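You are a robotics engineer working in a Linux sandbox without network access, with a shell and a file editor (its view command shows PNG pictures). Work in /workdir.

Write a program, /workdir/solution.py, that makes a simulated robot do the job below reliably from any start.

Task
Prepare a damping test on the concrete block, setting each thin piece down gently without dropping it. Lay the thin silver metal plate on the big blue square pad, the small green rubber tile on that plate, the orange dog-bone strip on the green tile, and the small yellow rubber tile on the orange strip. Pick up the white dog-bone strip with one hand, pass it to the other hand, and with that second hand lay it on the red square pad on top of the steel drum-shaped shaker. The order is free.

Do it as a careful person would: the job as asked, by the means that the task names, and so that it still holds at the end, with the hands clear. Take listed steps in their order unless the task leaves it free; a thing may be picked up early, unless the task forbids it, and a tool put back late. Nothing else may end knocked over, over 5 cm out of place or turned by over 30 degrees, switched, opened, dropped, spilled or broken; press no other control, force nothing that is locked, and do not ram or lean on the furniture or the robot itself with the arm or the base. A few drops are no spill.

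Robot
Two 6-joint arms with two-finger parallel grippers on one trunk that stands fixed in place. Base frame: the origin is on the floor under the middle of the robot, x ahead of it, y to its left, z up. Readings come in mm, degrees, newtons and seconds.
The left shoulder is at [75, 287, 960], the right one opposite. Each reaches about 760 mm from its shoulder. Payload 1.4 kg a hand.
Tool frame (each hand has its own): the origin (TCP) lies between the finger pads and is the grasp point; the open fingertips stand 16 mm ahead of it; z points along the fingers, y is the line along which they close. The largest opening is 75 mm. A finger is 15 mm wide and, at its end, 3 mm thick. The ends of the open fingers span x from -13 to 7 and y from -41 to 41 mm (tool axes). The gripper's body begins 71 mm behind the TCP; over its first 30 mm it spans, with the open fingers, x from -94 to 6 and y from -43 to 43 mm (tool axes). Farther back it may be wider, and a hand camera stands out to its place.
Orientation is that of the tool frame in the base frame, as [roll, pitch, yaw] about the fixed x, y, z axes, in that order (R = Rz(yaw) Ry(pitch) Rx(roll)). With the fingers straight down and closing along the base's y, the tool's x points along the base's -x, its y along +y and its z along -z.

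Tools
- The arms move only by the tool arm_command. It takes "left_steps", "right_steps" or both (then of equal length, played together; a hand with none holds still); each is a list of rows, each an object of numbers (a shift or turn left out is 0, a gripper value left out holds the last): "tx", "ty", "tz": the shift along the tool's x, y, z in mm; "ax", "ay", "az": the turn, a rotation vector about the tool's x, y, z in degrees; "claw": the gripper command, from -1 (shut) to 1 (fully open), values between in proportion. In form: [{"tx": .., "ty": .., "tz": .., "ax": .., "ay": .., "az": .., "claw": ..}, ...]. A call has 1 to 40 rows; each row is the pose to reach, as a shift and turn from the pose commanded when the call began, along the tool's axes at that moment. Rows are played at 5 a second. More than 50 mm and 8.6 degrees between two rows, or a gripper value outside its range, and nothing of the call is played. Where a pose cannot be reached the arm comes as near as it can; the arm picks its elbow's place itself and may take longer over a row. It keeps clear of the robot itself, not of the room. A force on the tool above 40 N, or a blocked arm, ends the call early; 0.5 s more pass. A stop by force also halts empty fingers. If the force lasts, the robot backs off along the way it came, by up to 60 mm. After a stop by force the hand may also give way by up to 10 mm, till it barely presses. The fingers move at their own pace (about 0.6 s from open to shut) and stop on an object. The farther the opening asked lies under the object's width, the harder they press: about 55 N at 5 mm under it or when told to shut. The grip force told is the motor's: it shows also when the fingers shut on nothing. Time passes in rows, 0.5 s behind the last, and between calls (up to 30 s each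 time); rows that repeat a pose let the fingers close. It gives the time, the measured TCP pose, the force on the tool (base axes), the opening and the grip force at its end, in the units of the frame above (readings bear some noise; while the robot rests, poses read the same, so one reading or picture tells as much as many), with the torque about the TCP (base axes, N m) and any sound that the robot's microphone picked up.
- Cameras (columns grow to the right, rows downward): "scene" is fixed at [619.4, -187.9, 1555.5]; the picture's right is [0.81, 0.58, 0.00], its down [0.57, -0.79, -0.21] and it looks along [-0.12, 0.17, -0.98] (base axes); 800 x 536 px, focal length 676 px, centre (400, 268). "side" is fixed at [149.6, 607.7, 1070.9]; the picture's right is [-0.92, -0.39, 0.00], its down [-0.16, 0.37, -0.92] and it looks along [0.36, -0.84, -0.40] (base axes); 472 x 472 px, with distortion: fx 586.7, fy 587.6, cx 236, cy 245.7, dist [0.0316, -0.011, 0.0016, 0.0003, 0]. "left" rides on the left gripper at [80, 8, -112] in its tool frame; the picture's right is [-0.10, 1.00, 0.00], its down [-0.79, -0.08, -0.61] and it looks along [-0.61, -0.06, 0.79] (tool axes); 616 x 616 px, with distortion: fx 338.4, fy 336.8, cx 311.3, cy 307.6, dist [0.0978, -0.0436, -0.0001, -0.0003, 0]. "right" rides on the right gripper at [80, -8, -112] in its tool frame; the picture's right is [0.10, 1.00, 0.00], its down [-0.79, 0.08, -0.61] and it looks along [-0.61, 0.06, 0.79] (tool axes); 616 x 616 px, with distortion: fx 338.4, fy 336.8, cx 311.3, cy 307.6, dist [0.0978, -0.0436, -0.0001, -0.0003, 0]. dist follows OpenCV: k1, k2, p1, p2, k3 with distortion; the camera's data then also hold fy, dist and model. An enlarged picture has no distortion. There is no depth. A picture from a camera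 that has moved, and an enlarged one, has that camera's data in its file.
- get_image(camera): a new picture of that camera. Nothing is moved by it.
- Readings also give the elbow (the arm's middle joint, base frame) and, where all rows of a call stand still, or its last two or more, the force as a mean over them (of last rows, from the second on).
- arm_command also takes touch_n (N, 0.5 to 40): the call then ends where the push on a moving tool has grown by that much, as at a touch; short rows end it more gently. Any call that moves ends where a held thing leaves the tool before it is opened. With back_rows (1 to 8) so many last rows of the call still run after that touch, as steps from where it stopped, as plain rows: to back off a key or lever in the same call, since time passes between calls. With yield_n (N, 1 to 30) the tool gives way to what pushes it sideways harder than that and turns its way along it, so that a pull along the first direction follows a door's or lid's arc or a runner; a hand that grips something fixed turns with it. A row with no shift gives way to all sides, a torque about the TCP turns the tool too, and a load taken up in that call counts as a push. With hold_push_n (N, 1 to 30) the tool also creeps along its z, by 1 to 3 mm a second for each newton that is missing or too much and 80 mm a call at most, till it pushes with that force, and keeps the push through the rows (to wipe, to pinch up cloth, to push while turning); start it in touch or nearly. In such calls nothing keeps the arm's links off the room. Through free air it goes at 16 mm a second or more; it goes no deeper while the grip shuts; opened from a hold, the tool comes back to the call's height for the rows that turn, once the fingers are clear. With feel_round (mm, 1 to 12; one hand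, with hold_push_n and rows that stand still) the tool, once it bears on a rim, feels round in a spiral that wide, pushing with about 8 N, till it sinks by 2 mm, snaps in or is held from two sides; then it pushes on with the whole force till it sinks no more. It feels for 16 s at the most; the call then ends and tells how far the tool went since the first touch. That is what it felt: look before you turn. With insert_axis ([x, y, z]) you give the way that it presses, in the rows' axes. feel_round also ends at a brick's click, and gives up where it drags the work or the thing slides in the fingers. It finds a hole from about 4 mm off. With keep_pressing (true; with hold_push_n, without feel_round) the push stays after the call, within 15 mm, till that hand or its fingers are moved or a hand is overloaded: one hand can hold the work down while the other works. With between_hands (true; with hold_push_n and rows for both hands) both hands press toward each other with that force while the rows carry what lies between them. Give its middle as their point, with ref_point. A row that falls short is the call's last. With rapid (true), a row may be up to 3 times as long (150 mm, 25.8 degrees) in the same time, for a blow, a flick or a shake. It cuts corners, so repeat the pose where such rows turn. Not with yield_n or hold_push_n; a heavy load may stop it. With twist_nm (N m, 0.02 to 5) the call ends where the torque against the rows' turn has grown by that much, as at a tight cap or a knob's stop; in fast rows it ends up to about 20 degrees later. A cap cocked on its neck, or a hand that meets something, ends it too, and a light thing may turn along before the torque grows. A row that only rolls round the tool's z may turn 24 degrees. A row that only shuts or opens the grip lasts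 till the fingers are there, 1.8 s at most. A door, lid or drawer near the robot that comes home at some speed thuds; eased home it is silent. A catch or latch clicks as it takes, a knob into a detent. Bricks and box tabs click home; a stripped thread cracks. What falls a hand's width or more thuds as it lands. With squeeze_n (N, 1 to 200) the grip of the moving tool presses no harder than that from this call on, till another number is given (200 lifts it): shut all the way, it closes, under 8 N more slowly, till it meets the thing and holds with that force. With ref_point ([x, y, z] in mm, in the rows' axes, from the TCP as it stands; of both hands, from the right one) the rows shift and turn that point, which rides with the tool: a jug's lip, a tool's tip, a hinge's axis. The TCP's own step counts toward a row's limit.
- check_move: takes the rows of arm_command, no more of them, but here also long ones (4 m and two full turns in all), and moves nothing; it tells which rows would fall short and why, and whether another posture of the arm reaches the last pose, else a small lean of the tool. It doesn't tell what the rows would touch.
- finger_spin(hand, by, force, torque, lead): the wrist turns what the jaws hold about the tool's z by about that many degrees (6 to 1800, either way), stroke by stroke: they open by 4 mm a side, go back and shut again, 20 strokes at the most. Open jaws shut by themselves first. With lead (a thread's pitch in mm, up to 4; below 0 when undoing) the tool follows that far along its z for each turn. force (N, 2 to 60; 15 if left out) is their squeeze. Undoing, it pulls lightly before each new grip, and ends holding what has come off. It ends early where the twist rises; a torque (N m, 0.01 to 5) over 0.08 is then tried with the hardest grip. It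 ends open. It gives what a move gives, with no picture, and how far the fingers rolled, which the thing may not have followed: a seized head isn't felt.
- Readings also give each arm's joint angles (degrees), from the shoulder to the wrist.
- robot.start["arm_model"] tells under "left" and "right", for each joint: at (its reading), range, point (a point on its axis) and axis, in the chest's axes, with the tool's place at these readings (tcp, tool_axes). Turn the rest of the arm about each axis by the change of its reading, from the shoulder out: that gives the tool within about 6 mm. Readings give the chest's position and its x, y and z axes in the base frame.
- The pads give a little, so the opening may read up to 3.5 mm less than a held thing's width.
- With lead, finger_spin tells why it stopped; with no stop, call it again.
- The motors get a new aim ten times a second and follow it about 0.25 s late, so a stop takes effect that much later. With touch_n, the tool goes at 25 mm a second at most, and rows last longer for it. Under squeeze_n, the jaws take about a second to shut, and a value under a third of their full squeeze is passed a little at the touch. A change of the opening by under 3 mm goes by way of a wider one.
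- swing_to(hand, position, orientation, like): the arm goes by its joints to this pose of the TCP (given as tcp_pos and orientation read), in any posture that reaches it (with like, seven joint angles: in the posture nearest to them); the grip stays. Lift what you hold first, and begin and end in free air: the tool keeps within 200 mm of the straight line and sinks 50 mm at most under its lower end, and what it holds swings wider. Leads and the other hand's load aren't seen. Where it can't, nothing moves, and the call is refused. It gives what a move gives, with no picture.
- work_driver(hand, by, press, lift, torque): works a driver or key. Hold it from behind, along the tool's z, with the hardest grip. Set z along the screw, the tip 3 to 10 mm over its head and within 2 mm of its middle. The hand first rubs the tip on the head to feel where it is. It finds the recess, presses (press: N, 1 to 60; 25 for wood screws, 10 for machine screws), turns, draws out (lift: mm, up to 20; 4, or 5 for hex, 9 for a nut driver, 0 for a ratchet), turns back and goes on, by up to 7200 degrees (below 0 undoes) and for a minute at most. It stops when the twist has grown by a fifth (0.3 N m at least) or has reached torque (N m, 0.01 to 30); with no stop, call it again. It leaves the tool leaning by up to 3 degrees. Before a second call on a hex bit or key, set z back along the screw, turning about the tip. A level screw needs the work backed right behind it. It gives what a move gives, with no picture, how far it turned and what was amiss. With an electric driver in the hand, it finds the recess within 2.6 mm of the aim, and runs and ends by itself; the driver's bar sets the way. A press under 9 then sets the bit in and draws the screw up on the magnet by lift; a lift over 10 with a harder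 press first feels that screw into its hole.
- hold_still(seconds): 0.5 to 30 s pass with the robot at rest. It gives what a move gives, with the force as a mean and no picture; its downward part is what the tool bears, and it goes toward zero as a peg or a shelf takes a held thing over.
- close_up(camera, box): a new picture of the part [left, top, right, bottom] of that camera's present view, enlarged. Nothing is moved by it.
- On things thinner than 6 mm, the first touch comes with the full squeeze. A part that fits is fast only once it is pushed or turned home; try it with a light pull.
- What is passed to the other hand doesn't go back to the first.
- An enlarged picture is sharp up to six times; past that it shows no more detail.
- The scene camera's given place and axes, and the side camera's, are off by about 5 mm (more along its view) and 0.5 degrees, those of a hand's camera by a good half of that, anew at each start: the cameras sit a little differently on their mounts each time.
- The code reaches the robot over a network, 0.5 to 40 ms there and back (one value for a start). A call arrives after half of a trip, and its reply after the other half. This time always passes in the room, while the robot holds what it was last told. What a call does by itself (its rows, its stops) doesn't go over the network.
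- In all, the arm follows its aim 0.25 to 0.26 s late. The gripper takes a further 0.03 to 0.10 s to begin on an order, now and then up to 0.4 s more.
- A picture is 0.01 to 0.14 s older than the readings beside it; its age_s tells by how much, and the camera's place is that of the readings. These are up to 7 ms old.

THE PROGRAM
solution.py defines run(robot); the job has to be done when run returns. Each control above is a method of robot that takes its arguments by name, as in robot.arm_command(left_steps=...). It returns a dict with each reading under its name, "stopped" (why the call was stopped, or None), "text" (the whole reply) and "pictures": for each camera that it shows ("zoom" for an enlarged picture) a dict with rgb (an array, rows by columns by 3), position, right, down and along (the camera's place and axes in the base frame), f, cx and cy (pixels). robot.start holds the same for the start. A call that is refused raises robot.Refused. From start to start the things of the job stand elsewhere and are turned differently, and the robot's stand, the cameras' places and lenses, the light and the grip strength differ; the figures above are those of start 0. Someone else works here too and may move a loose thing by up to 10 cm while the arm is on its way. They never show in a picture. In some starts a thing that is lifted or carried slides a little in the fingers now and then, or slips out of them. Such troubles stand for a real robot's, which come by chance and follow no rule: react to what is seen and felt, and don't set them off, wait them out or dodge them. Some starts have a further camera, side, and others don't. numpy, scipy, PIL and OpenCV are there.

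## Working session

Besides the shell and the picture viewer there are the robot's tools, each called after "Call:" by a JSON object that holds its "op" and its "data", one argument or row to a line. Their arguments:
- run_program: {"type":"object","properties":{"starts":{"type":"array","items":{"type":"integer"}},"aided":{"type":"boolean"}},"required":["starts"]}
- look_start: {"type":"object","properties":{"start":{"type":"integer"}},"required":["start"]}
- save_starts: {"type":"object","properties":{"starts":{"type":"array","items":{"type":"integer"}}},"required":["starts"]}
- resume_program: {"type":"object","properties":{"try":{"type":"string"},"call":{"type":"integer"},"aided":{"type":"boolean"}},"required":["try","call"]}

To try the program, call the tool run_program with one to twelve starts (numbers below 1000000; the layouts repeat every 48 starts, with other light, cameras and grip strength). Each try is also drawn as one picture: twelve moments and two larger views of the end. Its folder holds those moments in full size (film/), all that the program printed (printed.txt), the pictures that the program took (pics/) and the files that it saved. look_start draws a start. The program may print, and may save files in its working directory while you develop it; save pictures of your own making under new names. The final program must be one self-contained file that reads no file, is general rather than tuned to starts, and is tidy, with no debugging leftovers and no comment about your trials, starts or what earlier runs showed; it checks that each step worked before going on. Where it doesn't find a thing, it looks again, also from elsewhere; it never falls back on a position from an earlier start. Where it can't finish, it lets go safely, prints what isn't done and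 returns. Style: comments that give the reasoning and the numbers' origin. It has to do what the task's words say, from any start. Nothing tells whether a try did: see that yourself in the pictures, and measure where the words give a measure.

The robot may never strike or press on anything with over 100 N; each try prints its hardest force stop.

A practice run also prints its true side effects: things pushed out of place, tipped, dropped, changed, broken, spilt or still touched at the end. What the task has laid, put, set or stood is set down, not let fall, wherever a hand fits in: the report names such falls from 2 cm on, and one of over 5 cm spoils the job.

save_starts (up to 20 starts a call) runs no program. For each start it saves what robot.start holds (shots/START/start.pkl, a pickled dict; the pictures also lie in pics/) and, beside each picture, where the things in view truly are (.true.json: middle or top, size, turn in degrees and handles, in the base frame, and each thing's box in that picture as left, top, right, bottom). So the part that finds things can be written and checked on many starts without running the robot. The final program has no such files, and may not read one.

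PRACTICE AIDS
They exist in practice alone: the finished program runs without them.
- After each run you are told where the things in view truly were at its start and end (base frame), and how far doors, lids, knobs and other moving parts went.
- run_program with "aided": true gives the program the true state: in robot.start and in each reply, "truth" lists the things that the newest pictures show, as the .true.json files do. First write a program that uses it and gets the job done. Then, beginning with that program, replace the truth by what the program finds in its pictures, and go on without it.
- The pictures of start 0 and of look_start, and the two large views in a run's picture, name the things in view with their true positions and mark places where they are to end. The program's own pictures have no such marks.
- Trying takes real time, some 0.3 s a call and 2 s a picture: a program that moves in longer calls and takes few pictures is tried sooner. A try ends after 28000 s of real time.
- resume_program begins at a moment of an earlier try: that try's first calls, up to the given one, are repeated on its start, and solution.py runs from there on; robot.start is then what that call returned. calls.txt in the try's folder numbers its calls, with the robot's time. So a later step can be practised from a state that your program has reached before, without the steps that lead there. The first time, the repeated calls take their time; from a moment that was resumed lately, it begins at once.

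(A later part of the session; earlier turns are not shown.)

View /tmp/m.png

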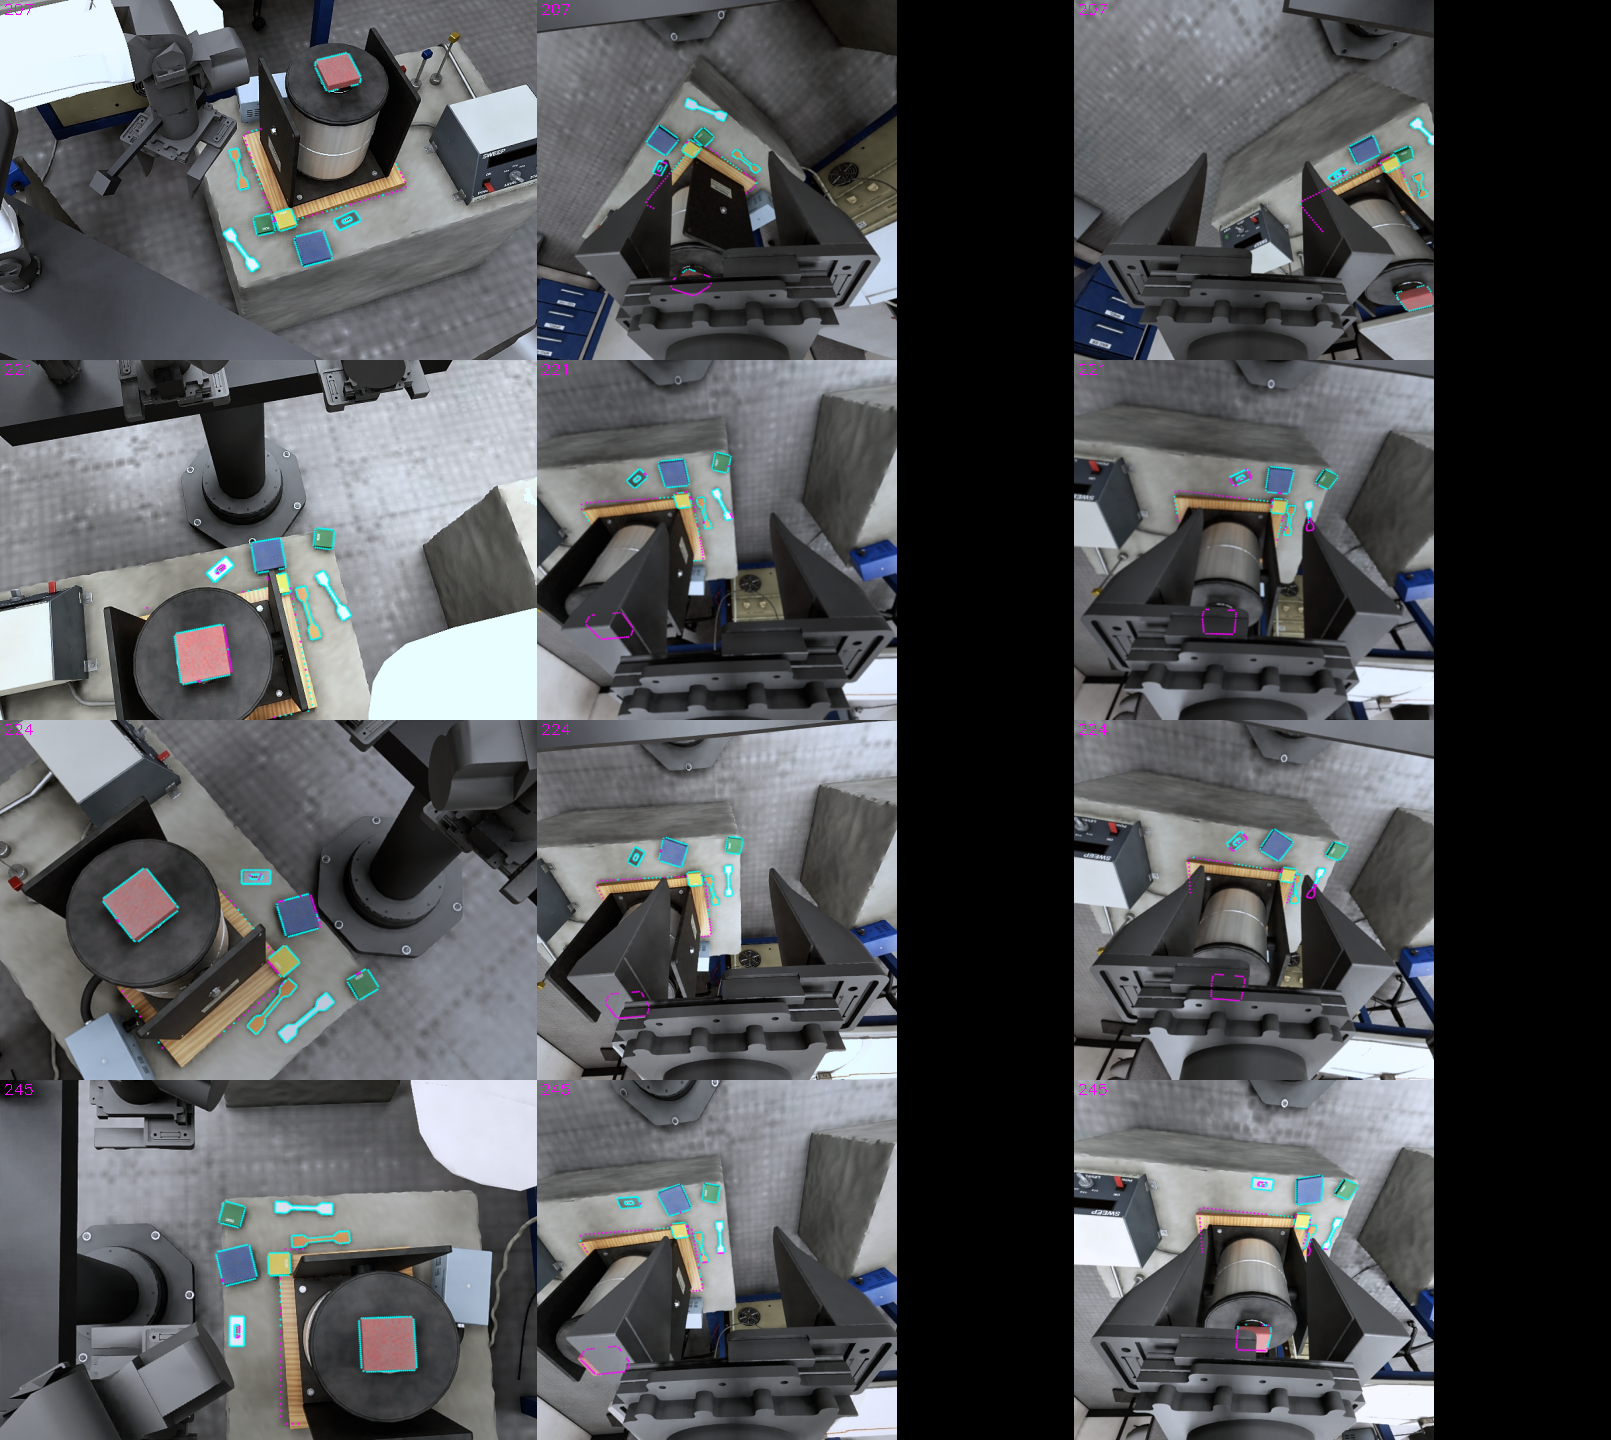

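```bash
cd /workdir && ls && wc -l src/*.py && cat src/p6_watch.py
```

```text
__pycache__
dev
exp
pics
runs
shots
solution.py
src
src_013
src_014
src_016
src_017
start0
   216 src/p1_model.py
   458 src/p2_plan.py
   521 src/p3_vision.py
   210 src/p5_arm.py
   192 src/p6_watch.py
   447 src/p7_job.py
  2044 total


# ----------------------------------------------------------------------------
# Keeping track of the pieces
# ----------------------------------------------------------------------------
PIECES = ("red", "blue", "green", "yellow", "orange", "white", "plate")  # the easiest to find come first
FIXED_CAMERA = spread(8, 8, 8, 0.7, 0.7, 0.7)  # told as 5 mm and 0.5 degrees


def lying(sigma):
    """Covariance of a piece that lies flat at a known height."""
    return spread(sigma, sigma, 0, 0, 0, sigma)


class Watch:
    """The pieces' places, kept up from pictures. Every picture also measures the arm that took it."""

    def __init__(self, robot, arms):
        self.robot, self.arms = robot, arms
        self.gains = {camera: colour_gains(picture) for camera, picture in robot.start["pictures"].items()}
        self.world = None
        self.doubt = {}      # covariance of each piece's pose
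        self.last_seen = {}  # where a piece was when it went missing
        self.confirmed, self.refuted = set(), set()  # the pieces that the newest picture did and did not bear out

    def put(self, name, M, doubt):
        self.world, self.doubt[name] = self.world.changed(**{name: M}), doubt
        self.refuted.discard(name)

    def forget(self, name, near=None):
        if near is not None or name in self.world.pieces:
            self.last_seen[name] = self.world.pieces[name][:3, 3] if near is None else near
        self.world = self.world.changed(**{name: None})

    def carried(self, name):
        return any(arm.load == name for arm in self.arms)

    def missing(self):
        return [n for n in PIECES if n not in self.world.pieces and not self.carried(n)]

    def picture(self, camera):
        return View(self.robot.get_image(camera=camera)["pictures"][camera], self.gains[camera])

    def others(self, name, grow=0.5):
        return [h for n, M in self.world.pieces.items() if n != name for h in piece_hulls(n, M, grow)]

    def find(self, view, name, hulls):
        """Searches for a piece on the block, the board and the other pieces: within 150 mm of where it was,
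        as it may have been moved by 100, or else out to the block's corners."""
        world = self.world.changed(**{name: None})
        grounds = [world.block, world.board] + [piece_solids(n, M)[0] for n, M in world.pieces.items()]
        middle, reach = self.last_seen.get(name, world.bench[:3, 3]), 150 if name in self.last_seen else 400
        finds = []
        for ground in grounds if name in self.last_seen else grounds[:2]:
            centre, span = (middle, reach) if ground is world.block else (ground.place[:3, 3], norm(ground.half[:2]))
            if norm(centre[:2] - middle[:2]) > reach + span:
                continue
            higher = [s for s in grounds + world.rig if s.top > ground.top + 1]

            def allowed(points):
                free = np.min([s.distance(points + (0, 0, 1)) for s in higher], 0) > 0
                return free & (ground.distance(points) < 12) & view.overlooks(points)

            # Wood could pass for the orange strip, and its grain for the edges of the others.
            board = [solid_hull(world.board, 2)] * (ground is world.block or name == "orange")
            finds.append(recognise(view, name, (*centre[:2], ground.top), span, hulls + self.others(name) + board,
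                                   allowed=allowed, solids=higher))
        return max(filter(None, finds), key=lambda item: item.quality, default=None)

    def sight(self, view, name, hulls):
        """The share of a piece's edges that a picture should show, if it is near enough to tell."""
        item = Item(name, self.world.pieces[name], None)
        item.edges(view, hulls + self.others(name, 0.8))
        return item.seen * (view.pixel_size(item.pose[:3, 3]) < 2.6)

    def steady(self, view, covariance, hulls):
        """Puts the camera roughly right by the pieces that are found near their places."""
        found = {}
        for name, M in self.world.pieces.items():
            if self.sight(view, name, hulls) > 0.35:
                reach = 30 + norm(M[:3, 3] - view.camera[:3, 3]) / 12  # what 5 degrees make at that distance
                masks = hulls + [solid_hull(self.world.board, 2)] * (name == "orange")
                item = recognise(view, name, M[:3, 3], reach, masks, yaw_of(M) + np.arange(-12, 13, 6))
                if not item and self.carried(name):
                    item = search_air(view, name, M, covariance, hulls)
                if item:
                    found[name] = item.pose[:3, 3]
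        align(view, covariance, {n: self.world.pieces[n][:3, 3] for n in found}, found)

    def check_load(self, view, arm, hulls):
        """Fits the held piece. Where that turns out poor it may have slid or swung, and is searched for. But an
        edge in the background can pass for one of its own, so a find must hold good in a picture from elsewhere."""
        tool = arm.tool()
        hulls = hulls + hand_hulls(tool, arm.opening) + self.others(arm.load, -1)

        def fitted(M, doubt, play, reaches):
            item = Item(arm.load, M, doubt + play_in_fingers(arm.hold, play))
            fit(copy.copy(view), [item], EXACT, hulls, reaches=reaches)
            item.quality = item.count * (item.support - 0.35)  # a pose must not win by hiding its edges
            return item

        best = fitted(tool @ arm.hold, arm.hold_doubt, 0.4, (3.5, 2.5, 1.5, 1))
        wanted = max(1.3 * best.quality, 0) + 4
        if arm.rival and norm(tool[:3, 3] - arm.rival[2]) > 15:
            item, arm.rival = fitted(tool @ arm.rival[0], arm.rival[1], 0.2, (1, 1)), None
            if item.support > 0.65 and item.quality > wanted:
                best, wanted = item, 1.3 * item.quality + 4
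        if best.support < 0.7 and not arm.rival:
            for M in search_hand(view, arm.load, tool, arm.hold, hulls):
                item = fitted(M, arm.hold_doubt, 1.5, (1.5, 1.5, 1, 1))
                if item.support > 0.7 and item.quality > wanted:
                    arm.rival, wanted = (inv(tool) @ item.pose, item.covariance, tool[:3, 3]), item.quality
        if best.confirmed():
            arm.hold, arm.hold_doubt = inv(tool) @ best.pose, best.covariance

    def update(self, view, covariance, arm=None, seeking=False):
        """Fits all that is known to a picture from an arm's camera or a fixed one. Seeking, it allows for
        a camera that is well off and for pieces that have been moved."""
        expected, riding = view.camera, []
        hulls = [solid_hull(s, 1) for s in self.world.rig + TRUNK]
        hulls += [h for other in self.arms if other is not arm for h in other.hulls()]
        if arm:
            riding += hand_hulls(inv(expected) @ arm.tool(), arm.opening)
        if arm and arm.load:
            self.check_load(view, arm, hulls)
            riding += piece_hulls(arm.load, inv(expected) @ arm.tool() @ arm.hold, 1)

        def hiding():
            return hulls + [h @ inv(view.camera) for h in riding]

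        def fitted():
            items = [Item(n, M, self.doubt[n] + lying(2 if seeking else 0.3)) for n, M in self.world.pieces.items()]
            items.append(Item("board", raised(self.world.bench, BLOCK_TOP), spread(1.5, 1.5, 0, 0, 0, 0.4)))
            reaches = (9, 7, 5, 3.5, 2.5, 1.5, 1)[0 if seeking else 2:]
            return items, fit(view, items, covariance, hulls, riding, reaches, expected)

        if seeking:
            self.steady(view, covariance, hiding())
        items, left = fitted()
        if seeking:
            changed = False
            for item in items[:-1]:
                if item.support < 0.65 and not self.world.upon(item.name) and not self.carried(item.name) \
                        and self.sight(view, item.name, hiding()) > 0.35:
                    changed |= self.refind(view, item, hiding())
            for name in self.missing():
                found = self.find(view, name, hiding())
                if found:
                    self.put(name, found.pose, lying(6))
                    changed = True
            if changed:
                items, left = fitted()
        self.confirmed = {item.name for item in items if item.confirmed()}
        self.refuted = {item.name for item in items[:-1] if item.seen > 0.3 and item.support < 0.25
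                        and self.sight(view, item.name, hiding()) > 0.3}
        if arm and self.confirmed:
            arm.learn(view.camera, left)
        for item in filter(Item.confirmed, items):
            if item.name == "board":
                self.world = World(raised(item.pose, -BLOCK_TOP), self.world.pieces)
            else:
                self.put(item.name, item.pose, item.covariance)
        return items

    def refind(self, view, item, hulls):
        """Searches for a piece that does not fit its place, and tells whether that changed anything."""
        place = self.last_seen[item.name] = self.world.pieces[item.name][:3, 3]
        if not view.overlooks(place):
            return False
        found = self.find(view, item.name, hulls)
        if found and found.seen > 0.5 and found.support > item.support + 0.15:
            self.put(item.name, found.pose, lying(6))
        elif item.support < 0.25 and item.seen > 0.6 and view.pixel_size(place) < 1.2:
            self.forget(item.name)  # a place counts as empty only from near by
        else:
            return False
        return True

    def look(self, arm, seeking=False, view=None):
        view = view or self.picture(arm.side)
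        arm.place_camera(view)
        self.update(view, arm.camera_covariance(), arm, seeking)
        return view

    def survey(self, view):
        """Finds the rig in a picture from above, and the pieces round it."""
        found = find_bench(view, [h for arm in self.arms for h in arm.hulls()])
        if found:
            self.world = World(found[0], {})
            self.put("red", found[1], lying(3))
            self.update(view, spread(1, 1, 7, 0.3, 0.3, 0.1), seeking=True)
        return bool(found)
```

```bash
cd /workdir && cat src/p3_vision.py
```

```text
# ----------------------------------------------------------------------------
# Pictures
# ----------------------------------------------------------------------------
# Hue (degrees, concrete at the origin of the chroma plane) and its spread over lamps and cameras.
HUES = {"red": (24, 13), "orange": (48, 11), "board": (55, 10), "yellow": (76, 9), "green": (172, 35), "blue": (252, 25)}
ROUNDING = {"red": 2.0, "blue": 2.0, "green": 1.6, "yellow": 1.6, "board": 2.0}  # radius of the edges
LABEL = (25.0, 10.4)  # on the plate
BOARD_SIZE = (270, 345, 22)
# A finger's outline as its hand's camera sees it (tool axes, y from the gripping face): up the outer
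# side, over the tip and down the inner side. The tips touch some 3 mm beyond it along the line of sight.
FINGER_SILHOUETTE = np.array([(8.3, 11.7, -24.5), (7.2, 7.8, -12.9), (7.8, 2.6, 13.5), (7.2, 0.1, 13.5),
                              (-3.8, 0.1, 13.5), (-24, 0.1, -10.5)])


def chroma(rgb):
    r, g, b = np.moveaxis(rgb + 8, -1, 0)
    mean = (r + g + b) / 3
    return (r - g) / mean, ((r + g) / 2 - b) / mean, mean


def likeness(name, rgb):
    """How well colours suit a thing, from 0 to 1."""
    a, b, mean = chroma(rgb)
    saturation = np.hypot(a, b)
    if name not in HUES:
        return ramp(saturation, 0.35, 0.22)
    hue, spread = HUES[name]
    if 30 < hue < 120:
        hue = hue + np.interp(mean, (80, 200, 240), (0, 9, 25))  # in strong light the red channel runs out first
    off = np.abs(wrap(np.degrees(np.arctan2(b, a)) - hue))
    like = ramp(off, 1.7 * spread, spread) * ramp(saturation, 0.13, 0.27)
    return like + (np.maximum(like, 0.45) - like) * ramp(mean, 30, 18)  # deep shade could be any colour


def colour_gains(picture):
    """Gains that take out a camera's colour cast; most of a wide picture is grey floor and concrete."""
    rgb = np.asarray(picture["rgb"], np.float32)[::4, ::4].reshape(-1, 3)
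    a, b, mean = chroma(rgb)
    lit = (mean > np.percentile(mean, 45)) & (mean < max(225, np.percentile(mean, 70)))
    cast = rgb[lit & (np.hypot(a - np.median(a[lit]), b - np.median(b[lit])) < 0.15)].mean(0)
    cast *= (1.015, 1, 0.975)  # concrete is a little warmer than that mixture
    return cast.mean() / cast


class View:
    """A picture with its lens. The camera frame has x to the right, y down and z along the view."""

    def __init__(self, picture, gains):
        self.rgb = np.asarray(picture["rgb"], np.float32) * gains
        self.size = np.array(self.rgb.shape[1::-1])
        axes = np.array([picture[k] for k in ("right", "down", "along")], float).T
        self.camera = pose(picture["position"], Rotation.from_matrix(axes).as_matrix())
        self.f = np.array([picture["f"], picture.get("fy") or picture["f"]])
        self.centre = np.array([picture["cx"], picture["cy"]]) - 0.5
        self.dist = np.zeros(5) if picture.get("dist") is None else np.array(picture["dist"], float)

    def pixels(self, points):
        q = (points - self.camera[:3, 3]) @ self.camera[:3, :3]
        depth = np.maximum(q[..., 2], 1e-3)
        x, y = q[..., 0] / depth, q[..., 1] / depth
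        r = np.minimum(x * x + y * y, 2.0)
        k1, k2, p1, p2, k3 = self.dist
        g = 1 + r * (k1 + r * (k2 + r * k3))
        return np.stack([x * g + 2 * p1 * x * y + p2 * (r + 2 * x * x),
                         y * g + p1 * (r + 2 * y * y) + 2 * p2 * x * y], -1) * self.f + self.centre

    def colours(self, points):
        """Colours at a two-dimensional array of points."""
        uv = np.clip(self.pixels(points), -5, 2000).astype(np.float32)
        return cv2.remap(self.rgb, uv[..., 0], uv[..., 1], cv2.INTER_LINEAR, borderMode=cv2.BORDER_REPLICATE)

    def shows(self, points, hulls=()):
        """Which points (n, 3) lie in the picture with none of the convex hulls in front of them."""
        uv = self.pixels(points)
        seen = ((uv > 3) & (uv < self.size - 4)).all(-1)
        eye = self.camera[:3, 3]
        rays = np.ascontiguousarray((points - eye).T, np.float32)
        for planes in hulls:
            start = (planes[:, :3] @ eye + planes[:, 3]).astype(np.float32)
            front = start > 0
            if front.any():
                # A ray is stopped if it has passed all planes that face the eye before it leaves by another.
                rate = (planes[:, :3].astype(np.float32) / -(start[:, None] + np.float32(1e-6))) @ rays
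                entry = rate[front].min(0)
                seen &= (entry < 1) | (entry < rate[~front].max(0, initial=0))
        return seen

    def overlooks(self, points):
        """Whether points are seen from at least 20 degrees above, so that a shape can be told from its top."""
        sight = self.camera[:3, 3] - points
        return sight[..., 2] > 0.34 * norm(sight, axis=-1)

    def pixel_size(self, points):
        return ((points - self.camera[:3, 3]) @ self.camera[:3, 2]) / self.f[0]


def hull(points):
    return np.unique(ConvexHull(points).equations.round(5), axis=0)


def solid_hull(solid, grow=0.0):
    half = solid.half + grow
    if len(half) == 2:
        normals = np.vstack([turn(2, np.arange(0, 360, 22.5))[:, :3, 0], [(0, 0, 1), (0, 0, -1)]])
        reach = np.r_[np.full(16, half[0]), half[1], half[1]]
    else:
        normals, reach = np.vstack([np.eye(3), -np.eye(3)]), np.r_[half, half]
    normals = normals @ solid.place[:3, :3].T
    return np.c_[normals, -reach - normals @ solid.place[:3, 3]]


def hand_hulls(tool, opening):
    """Fingers and palm, 1.5 mm oversize."""
    x, z = FINGER_OUTLINE.T
    thick = 3 + (16 - z) * 24 / 73
    hulls = [hull(apply(tool, np.vstack([np.c_[x, s * (opening / 2 + y), z] for y in (0 * thick, thick)])))
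             for s in (-1, 1)]
    return [h - (0, 0, 0, 1.5) for h in hulls] + [solid_hull(box((-100, 12), (-58, 58), (-125, -66)).moved(tool))]


def arm_hulls(F, opening):
    """A whole arm, given by its frames, as seen by another camera; 6 mm oversize."""
    rays = np.array([(x, y, z) for x in (-1, 0, 1) for y in (-1, 0, 1) for z in (-1, 0, 1) if x or y or z], float)
    rays /= norm(rays, axis=1)[:, None]
    parts = list(zip(F, LINKS)) + [(F[4], PALM[-13:-9]), (F[4], PALM[-9:-1])]
    return [h - (0, 0, 0, 4) for h in hand_hulls(F[4], opening)] + \
        [hull(apply(M, (s[:, None, :3] + (s[:, None, 3:] + 6) * rays).reshape(-1, 3))) for M, s in parts]


def outline(name):
    """Corners of a thing seen from above, anticlockwise, and its height."""
    x, y, z = BOARD_SIZE if name == "board" else SIZE[name]
    x, y = x / 2, y / 2
    half = [(x, -y), (x, y)]
    if name in STRIPS:
        half += [(TAB_FROM, y), (NECK_TO, NECK_WIDTH / 2), (-NECK_TO, NECK_WIDTH / 2), (-TAB_FROM, y)]
    return np.vstack([half, -np.array(half)]), z


def piece_hulls(name, M, grow=0.0):
    if name not in STRIPS:
        x, y, z = np.array(BOARD_SIZE if name == "board" else SIZE[name]) / 2
        return [solid_hull(Solid(M @ pose((0, 0, z)), (x, y, z)), grow)]
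    corners, height = outline(name)
    parts = corners[corners[:, 0] > 0], corners[corners[:, 0] < 0], corners[np.abs(corners[:, 0]) < TAB_FROM] * (1.2, 1)
    return [hull(apply(M, [(x, y, z) for x, y in part for z in (0, height)])) - (0, 0, 0, grow) for part in parts]


def visible_edges(name, eye, spacing):
    """Points on the edges that stand out from this eye, in the thing's frame: the points, the way
    along each edge and the way out of the thing square to the line of sight."""
    corners, height = outline(name)
    radius = ROUNDING.get(name, 0.0)
    corners = corners - radius * np.sign(corners)
    low, high, up = radius, height - radius, np.array([0, 0, 1.0])
    ends = np.roll(corners, -1, 0)
    sides = np.c_[(ends - corners) @ ((0, -1), (1, 0)) / norm(ends - corners, axis=1)[:, None], np.zeros(len(ends))]
    facing = (sides[:, :2] * (eye[:2] - corners)).sum(1) > 0
    top, bottom = eye[2] > high, eye[2] < low
    # The grey flanks of the white strip stand out from the concrete only close up and from the side.
    flanks = name != "white" or spacing < 3 and eye[2] < 0.6 * norm(eye[:2])
    lines = []
    for i, (a, b) in enumerate(zip(corners, ends)):
        # White and silver have no colour to tell their flanks by, so their top edges count all round.
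        if top != facing[i] or top and name in ("white", "plate"):
            lines.append(((*a, high), (*b, high), sides[i] - up if top and facing[i] else sides[i] + up))
        if bottom != facing[i] and flanks:
            lines.append(((*a, low), (*b, low), sides[i] - up))
        if facing[i] != facing[i - 1] and np.cross(sides[i - 1], sides[i])[2] > 0 and flanks:
            lines.append(((*a, low), (*a, high), sides[i] + sides[i - 1]))
    if name == "plate" and top:
        label = np.c_[np.sign(corners) * LABEL / 2, np.full(4, high)]
        lines += [(label[i], label[(i + 1) % 4], sides[i]) for i in range(4)]
    points, along, out = sample_lines(lines, eye, spacing)
    return points + radius * out, along, out


def sample_lines(lines, eye, spacing):
    """Points that are evenly spaced as seen from the eye."""
    points, along, out = [np.zeros((0, 3))], [np.zeros((0, 3))], [np.zeros((0, 3))]
    for a, b, outward in lines:
        a, b = np.array(a, float), np.array(b, float)
        W = np.cross(a - eye, b - a)
        n = int(norm(W) / norm((a + b) / 2 - eye) / spacing + 0.5)
        if n:
            points.append(a + (b - a) * ((np.arange(n) + 0.7) / (n + 0.4))[:, None])
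            along.append(np.tile((b - a) / norm(b - a), (n, 1)))
            out.append(np.tile(W / norm(W) * np.sign(W @ outward), (n, 1)))
    return np.vstack(points), np.vstack(along), np.vstack(out)


def find_edges(view, name, points, along, out, lit, reach):
    """For each point, how far out (mm) the thing's edge lies in the picture, and how clear it is (0 to 1).
    `lit` marks the edges of a top face that is in sight."""
    pixel = view.pixel_size(points)[:, None]
    step = np.maximum(0.6 * pixel, reach / 22)
    n = int(np.ceil((reach / step).max()))
    t = np.arange(-n - 6, n + 7) * step
    line = points[:, None] + t[..., None] * out[:, None]
    rgb = sum(view.colours(line + k * np.maximum(pixel, 0.4)[..., None] * along[:, None]) for k in (-1, 0, 1)) / 3
    rgb = cv2.GaussianBlur(rgb, (5, 1), 0.9)
    brightness = rgb.mean(-1)
    slope = norm(rgb[:, 2:] - rgb[:, :-2], axis=-1) / (brightness[:, 1:-1] + 60)
    slope, t = slope[:, 4:-4], t[:, 5:-5]

    def either_side(values):
        return values[:, :-10] / 2 + values[:, 2:-8] / 2, values[:, 10:] / 2 + values[:, 8:-2] / 2

    inside, outside = either_side(likeness(name, rgb))
    inner, outer = either_side(np.log(brightness + 15))
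    if name in HUES:
        fitting = np.clip(inside - outside, 0, 1)
        if name == "orange":  # wood has nearly its hue, but is less red
            fitting = np.maximum(fitting, 0.6 * inside * ramp(np.subtract(*either_side(chroma(rgb)[0])), 0.03, 0.1))
    elif name == "white":
        fitting = inside * np.where(lit[:, None], ramp(inner - outer, 0.02, 0.15), 0.7)
    elif name == "finger":
        fitting = ramp(outer - inner, 0.1, 0.5) * ramp(inner, 4.9, 4.6)
    else:
        fitting = inside
    clear = fitting * slope ** 2 / (slope ** 2 + 0.05 ** 2)
    merit = clear * slope ** 0.3 * np.exp(-0.5 * (t / reach) ** 2) * (np.abs(t) <= reach + step)
    merit[:, 1:-1] *= (slope[:, 1:-1] >= slope[:, :-2]) & (slope[:, 1:-1] >= slope[:, 2:])
    rows, i = np.arange(len(points)), 1 + merit[:, 1:-1].argmax(1)
    before, peak, after = (slope[rows, i + k] for k in (-1, 0, 1))
    between = np.clip((after - before) / (2 * (2 * peak - before - after) + 1e-9), -0.5, 0.5)
    return t[rows, i] + between * step[:, 0], clear[rows, i] * (merit[rows, i] > 0)


def spread(*sigmas):
    """Covariance of a pose that may be off by so much along and about its own axes (mm, degrees)."""
    return np.diag((np.array(sigmas, float) + 1e-3) ** 2)


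EXACT = spread(0, 0, 0, 0, 0, 0)


def motion_rows(M, points, out):
    """How far points move along `out` for each unit of a small shift and turn of the frame M."""
    R = M[:3, :3]
    return np.c_[out @ R, np.radians(np.cross(points - M[:3, 3], out) @ R)]


def seen_from(covariance, M):
    """The covariance of a frame, told for another frame that is fixed at M in it."""
    A = np.vstack([motion_rows(np.eye(4), M[:3, 3], M[:3, :3].T), np.c_[np.zeros((3, 3)), M[:3, :3].T]])
    return A @ covariance @ A.T


class Item:
    """A thing in a fit, with its pose and the covariance of that. The fit leaves the share of its edges
    that are in sight, the share of those that were found, and the covariance as seen from the camera."""

    def __init__(self, name, M, covariance):
        self.name, self.pose, self.covariance = name, M, covariance
        self.count, self.seen, self.support, self.quality = 0, 0.0, 0.0, 0.0

    def confirmed(self):
        return self.seen > 0.15 and self.support > 0.45

    def hulls(self):
        return piece_hulls(self.name, self.pose, -0.8)

    def model(self, eye, spacing):
        return visible_edges(self.name, eye, max(spacing, 12.0 if self.name == "board" else 2.0))

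    def edges(self, view, hulls):
        eye = apply(inv(self.pose), view.camera[:3, 3])
        P, T, W = self.model(eye, 3 * float(view.pixel_size(self.pose[:3, 3])))
        lit = (P[:, 2] > P[:, 2].max(initial=0) - 0.01) & (eye[2] - P[:, 2] > 0.07 * norm(eye))
        P, T, W = apply(self.pose, P), T @ self.pose[:3, :3].T, W @ self.pose[:3, :3].T
        seen = view.shows(P, hulls)
        if self.name in STRIPS:
            seen &= view.shows(P + 0.3 * W, piece_hulls(self.name, self.pose, -0.3))
        if self.name in SIZE and len(P):
            seen &= view.colours(np.stack([P - W, P + W])).mean(-1).max(0) > 20  # nothing can be told in deep shade
        self.count, self.seen = seen.sum(), seen.sum() / max(len(P), 1)
        return P[seen], T[seen], W[seen], lit[seen]


class Fingers(Item):
    """The open fingers as their own camera sees them; they tell how that camera sits on its mount."""

    def __init__(self, tool, opening):
        super().__init__("finger", tool, spread(5, 5, 5, 0.2, 0.2, 0.2))
        self.opening = opening

    def hulls(self):
        return []

    def model(self, eye, spacing):
        parts = []
        for s in (-1, 1):
            corners = (FINGER_SILHOUETTE + (0, self.opening / 2, 0)) * (1, s, 1)
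            outward = ((0, s, 0), (0, s, 0), (1, 0, 1), (0, -s, 0), (0, -s, 0))
            parts += [sample_lines([line], eye, min(1.5, norm(line[1] - line[0]) / 4))
                      for line in zip(corners, corners[1:], outward)]
        return [np.vstack(arrays) for arrays in zip(*parts)]


def fit(view, items, covariance, fixed=(), riding=(), reaches=(6, 4, 2.5, 1.5, 1), expected=None):
    """Moves the camera and the items until their edges lie on those in the picture, seeking them within
    ever smaller reaches (mm). `covariance` is that of the camera about its expected pose; the new one is
    returned. `fixed` are hulls that hide things, and `riding` are such hulls in camera axes."""
    expected = view.camera if expected is None else expected
    first = [item.pose for item in items]
    x = np.r_[untwist(inv(expected) @ view.camera), np.zeros(6 * len(items))]
    information = prior = block_diag(inv(covariance), *[inv(item.covariance) for item in items])
    for reach in reaches:
        hulls = list(fixed) + [h @ inv(view.camera) for h in riding]
        own = [item.hulls() for item in items]
        J, offsets, clear, noise, owner = [], [], [], [], []
        for k, item in enumerate(items):
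            P, T, W, lit = item.edges(view, hulls + [h for j, hs in enumerate(own) if j != k for h in hs])
            item.support = 0.0
            if len(P) >= 5:
                pixel = view.pixel_size(P)
                t, c = find_edges(view, item.name, P, T, W, lit, max(reach, 1.5 * np.median(pixel)))
                rows = np.zeros((len(P), len(x)))
                rows[:, 6 * k + 6:6 * k + 12] = motion_rows(item.pose, P, W)
                rows[:, :6] = -motion_rows(view.camera, P, W)
                J.append(rows), offsets.append(t), clear.append(c), owner.append(np.full(len(P), k))
                noise.append(np.hypot(0.5 * pixel, 0.6 if item.name == "board" else 0.25))
        if not J:
            break
        J, offsets, clear, noise, owner = np.vstack(J), *map(np.concatenate, (offsets, clear, noise, owner))
        dx = np.zeros(len(x))
        for scale in (1, 0.6, 0.35, 0.25, 0.25):
            width = np.maximum(scale * reach, 1.3 * noise)
            # Neighbouring points share their errors, so only every fourth counts as a measurement.
            weight = clear / (1 + ((offsets - J @ dx) / width) ** 2) ** 2 / np.maximum(noise, 0.15 * reach) ** 2 / 4
            information = prior + J.T @ (J * weight[:, None])
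            dx = np.linalg.solve(information, J.T @ (weight * offsets) - prior @ x)
        x += dx
        view.camera = expected @ twist(x[:6])
        found = ramp(clear, 0.1, 0.5) * (np.abs(offsets - J @ dx) < 2.2 * noise)
        for k, item in enumerate(items):
            item.pose = first[k] @ twist(x[6 * k + 6:6 * k + 12])
            item.support = float(found[owner == k].mean()) if (owner == k).any() else 0.0
    for k, item in enumerate(items):
        item.covariance = inv(information[6 * k + 6:6 * k + 12, 6 * k + 6:6 * k + 12])
    return inv(information)[:6, :6]


def align(view, covariance, known, found):
    """Moves the camera so that the points found (by name) come to lie before the known ones, each within
    about 3 mm. One that is more than 3.5 sigma off is left out: that piece may have been moved."""
    names, eye, rows, offsets = list(found), view.camera[:3, 3], [], []
    for name in names:
        across = np.linalg.svd((found[name] - eye)[None])[2][1:]
        rows.append(-motion_rows(view.camera, known[name], across))
        offsets.append(across @ (found[name] - known[name]))
    best = 12 * len(names), np.zeros(6)
    for count in range(1, len(names) + 1):
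        for some in itertools.combinations(range(len(names)), count):
            J, r = np.vstack([rows[i] for i in some]), np.concatenate([offsets[i] for i in some])
            weighed = np.linalg.solve(J @ covariance @ J.T + 3 ** 2 * np.eye(len(r)), r)
            cost = r @ weighed + 12 * (len(names) - count)
            if cost < best[0]:
                best = cost, covariance @ J.T @ weighed
    view.camera = view.camera @ twist(best[1])


# ----------------------------------------------------------------------------
# Searching a level plane for a piece
# ----------------------------------------------------------------------------
CELL = 1.5  # mm per cell of the top views that are searched


def stencil(corners, size):
    """Filled outline (mm about the middle) on a square of cells."""
    mask = np.zeros((size, size), np.uint8)
    cv2.fillPoly(mask, [np.round((corners / CELL + size // 2) * 16).astype(np.int32)], 255, cv2.LINE_AA, 4)
    return mask.astype(np.float32) / 255


def unit_sum(kernel):
    return kernel / (np.abs(kernel).sum() + 1e-9)


def orientation_field(image, floor):
    """Edge directions as doubled angles in two channels, so that the sign of an edge does not count."""
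    x, y = cv2.Sobel(image, cv2.CV_32F, 1, 0), cv2.Sobel(image, cv2.CV_32F, 0, 1)
    return np.stack([x * x - y * y, 2 * x * y]) / (x * x + y * y + floor ** 2)


def search(view, name, middle, reach, yaws, hulls, allowed=None, count=3):
    """Likely (score, pose), best first, of a piece lying at the height of `middle` and within `reach` of it."""
    corners, height = outline(name)
    size = 2 * int((norm(corners[0]) + 22) / CELL) + 1
    ticks = np.arange(-int(reach / CELL) - size // 2, int(reach / CELL) + size // 2 + 1) * CELL
    grid = np.stack([*np.meshgrid(ticks, ticks), np.full((len(ticks),) * 2, height)], -1) + middle
    seen = view.shows(grid[::3, ::3].reshape(-1, 3) + (0, 0, 1), hulls).reshape(grid[::3, ::3].shape[:2])
    seen = cv2.resize(seen.astype(np.float32), grid.shape[:2], interpolation=cv2.INTER_LINEAR)
    if not seen.any():
        return []
    rgb = view.colours(grid)
    like = likeness(name, rgb) * ramp(rgb.max(-1), 15, 30)
    bright = cv2.GaussianBlur(np.log(rgb.mean(-1) + 15), (0, 0), 0.7)
    if name == "white":
        # White is at least a quarter brighter than the concrete, and narrower than 32 mm.
        like *= ramp(cv2.morphologyEx(bright, cv2.MORPH_TOPHAT, np.ones((21, 21), np.uint8)), 0.06, 0.2)
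    layers = [(like - 0.35) * seen]
    if name == "plate":
        # The plate mirrors anything, so it is known by its edges, its label and the dark text on that.
        text = ramp(cv2.morphologyEx(bright, cv2.MORPH_BLACKHAT, np.ones((5, 5), np.uint8)), 0.04, 0.22)
        layers = [text * like * seen] + [cv2.GaussianBlur(f * seen, (0, 0), 0.9) for f in orientation_field(bright, 0.1)]
    # The flanks that face the camera show as if the underside lay shifted towards it.
    sight = view.camera[:3, 3] - middle
    shift = np.clip(sight[:2] * height / max(sight[2], 30), -18, 18) * (name in HUES)
    padded = [fft.next_fast_len(len(ticks), True)] * 2
    spectra = [fft.rfft2(layer.astype(np.float32), padded) for layer in layers]
    best, best_yaw = np.full(seen.shape, -9, np.float32), np.zeros(seen.shape, np.float32)
    for yaw in yaws:
        R = turn(2, yaw)[:2, :2].T
        inside = np.max([stencil(corners @ R + k * shift, size) for k in (0, 0.5, 1)], 0)
        ring = cv2.dilate(inside, np.ones((7, 7), np.uint8)) - inside
        kernels = [unit_sum(inside) - unit_sum(ring)]
        if name == "plate":
            label = stencil(np.sign(corners) * LABEL / 2 @ R, size)
            rims = [orientation_field(shape, 2.0) for shape in (inside, label)]
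            rims = [rim / np.hypot(*rim).sum() for rim in rims]
            kernels = [0.7 * (unit_sum(label) - unit_sum(inside - label)), *(0.8 * rims[0] + 0.2 * rims[1])]
        product = sum(a * fft.rfft2(k.astype(np.float32), padded).conj() for a, k in zip(spectra, kernels))
        score = np.roll(fft.irfft2(product, padded), size // 2, (0, 1))[:len(ticks), :len(ticks)]
        best_yaw[score > best], best = yaw, np.maximum(score, best)
    best[np.abs(grid[..., :2] - middle[:2]).max(-1) > reach] = -9
    if allowed is not None:
        best[best > 0.2] *= allowed(grid[best > 0.2] - (0, 0, height))
    found = []
    for _ in range(count):
        i, j = np.unravel_index(best.argmax(), best.shape)
        if best[i, j] < max([0.2] + [0.6 * s for s, _ in found]):
            break
        found.append((float(best[i, j]), flat(*grid[i, j, :2], middle[2], best_yaw[i, j])))
        best[max(i - 12, 0):i + 13, max(j - 12, 0):j + 13] = -9
    return found


def edge_scores(view, name, M, hulls, moves):
    """How well a piece's edges lie on edges in the picture after each of some small moves (n, 4, 4)."""
    P, *rest = Item(name, M, None).edges(view, hulls)
    if len(P) < 5:
        return np.full(len(moves), -np.inf)
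    _, clear = find_edges(view, name, np.vstack(apply(moves, P)), *[np.concatenate([a] * len(moves)) for a in rest], 0.7)
    return (ramp(clear, 0.1, 0.5) - 0.35).reshape(len(moves), -1).sum(1)


def search_hand(view, name, tool, hold, hulls):
    """The five likeliest poses of a held piece that has swung about the fingertips and slid between them."""
    shifts = np.arange(-12, 13, 1.5)
    moves = pose(np.outer(shifts, tool[:3, :3] @ (0.87, 0, 0.5)))  # across the camera's line of sight
    tries = []
    for swing in range(-30, 31, 2):
        M = tool @ pose(TIP) @ turn(1, swing) @ pose(-TIP) @ hold
        if abs(apply(inv(M), view.camera[:3, 3])[2] - SIZE[name][2] / 2) > 14:  # seen edge-on, any end face would fit
            tries += zip(edge_scores(view, name, M, hulls, moves) - (np.abs(shifts) + abs(swing)) / 5, moves @ M)
    return [M for _, M in sorted(tries, key=lambda e: -e[0])[:5]]


def search_air(view, name, M, covariance, hulls):
    """Where a piece that another hand holds up seems to be, to a camera that may be 30 mm off at it; or None.
    This needs no view from above."""
    across = np.linalg.svd((M[:3, 3] - view.camera[:3, 3])[None])[2][1:]
    J = motion_rows(view.camera, M[:3, 3], across)
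    gain, shifts, tries = covariance @ J.T @ inv(J @ covariance @ J.T), np.arange(-30, 31, 1.5), []
    for shift in shifts:
        offsets = np.c_[shifts, np.full(len(shifts), shift)]
        moves = view.camera @ twist(offsets @ gain.T) @ inv(view.camera)
        tries += zip(edge_scores(view, name, M, hulls, moves) - norm(offsets, axis=1) / 8, moves @ M)
    finds = [Item(name, M, spread(3, 3, 3, 2, 2, 2)) for _, M in sorted(tries, key=lambda e: -e[0])[:5]]
    for item in finds:
        fit(copy.copy(view), [item], EXACT, hulls, reaches=(2, 1.5, 1))
    return max((item for item in finds if item.support > 0.55), key=lambda item: item.support * item.count, default=None)


def symmetry(name):
    return 90 if SIZE[name][0] == SIZE[name][1] else 180


def recognise(view, name, middle, reach, hulls, yaws=None, allowed=None, solids=(), least=0.6):
    """The best find of a search, as an Item, or None. The `least` share of its edges must bear it out,
    and it must lie in none of the solids."""
    yaws = np.arange(0, symmetry(name), 7.5) if yaws is None else yaws
    finds = []
    for score, M in search(view, name, np.asarray(middle, float), reach, yaws, hulls, allowed):
        item, trial = Item(name, M, spread(6, 6, 0, 0, 0, 8)), copy.copy(view)
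        # The camera may rise and lean a little about the piece, as its pose is not yet known for sure.
        rise = max(5, norm(M[:3, 3] - view.camera[:3, 3]) / 50)
        leeway = seen_from(spread(0, 0, rise, 2, 2, 0), inv(M) @ view.camera)
        fit(trial, [item], leeway, hulls, reaches=(5, 3, 1.5, 1))
        item.quality = score * item.support
        room = all(s.distance(piece_spheres(name, item.pose)[:, :3]).min() > -3 for s in solids)
        if room and item.seen > 0.3 and item.support > least and item.quality > (0.38 if name == "plate" else 0.25):
            finds.append(item)
    return max(finds, key=lambda item: item.quality, default=None)


def find_bench(view, hulls):
    """Poses of the bench and the red pad from a view from above, or None. The pad marks the shaker's axis;
    the wooden board and the black side plates give the heading. The robot faces the bench's front."""
    red = recognise(view, "red", (600, 0, TABLE_TOP), 600, hulls, np.arange(0, 90, 10), least=0.45)
    if red is None:
        return None
    x, y = (a.ravel() for a in np.meshgrid(np.arange(-165, 166, 6.0), np.arange(-201, 202, 6.0)))
    around = np.c_[x, y, np.full(len(x), BOARD_TOP + 0.5)][(np.abs(x) > 110) | (np.abs(y) > 133)]
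    plates = np.array([(x, y, 876) for x in range(-104, 105, 4) for y in (-124.5, 124.5)], float)
    rig, scores = [solid_hull(s) for s in SHAKER + NEIGHBOURS], {}
    for yaw in np.arange(-80, 80, 2.0):
        bench, local = flat(*red.pose[:2, 3], 0, yaw), copy.copy(view)
        local.camera = inv(bench) @ view.camera
        P = around[local.shows(around, rig + [h @ bench for h in hulls])]
        if len(P) > 20:
            expected = ~local.shows(P + 0.05 * (P - local.camera[:3, 3]), [solid_hull(BOARD)])
            wood = likeness("board", local.colours(P[None])[0])
            dark = ramp(local.colours(plates[None])[0].mean(-1), 110, 70) * local.shows(plates)
            scores[yaw] = np.minimum(wood, expected).sum() / (np.maximum(wood, expected).sum() + 1) + 0.5 * dark.mean()
    yaw = max(scores, key=scores.get, default=None)
    return (flat(*red.pose[:2, 3], 0, yaw), red.pose) if scores and scores[yaw] > 0.5 else None
```

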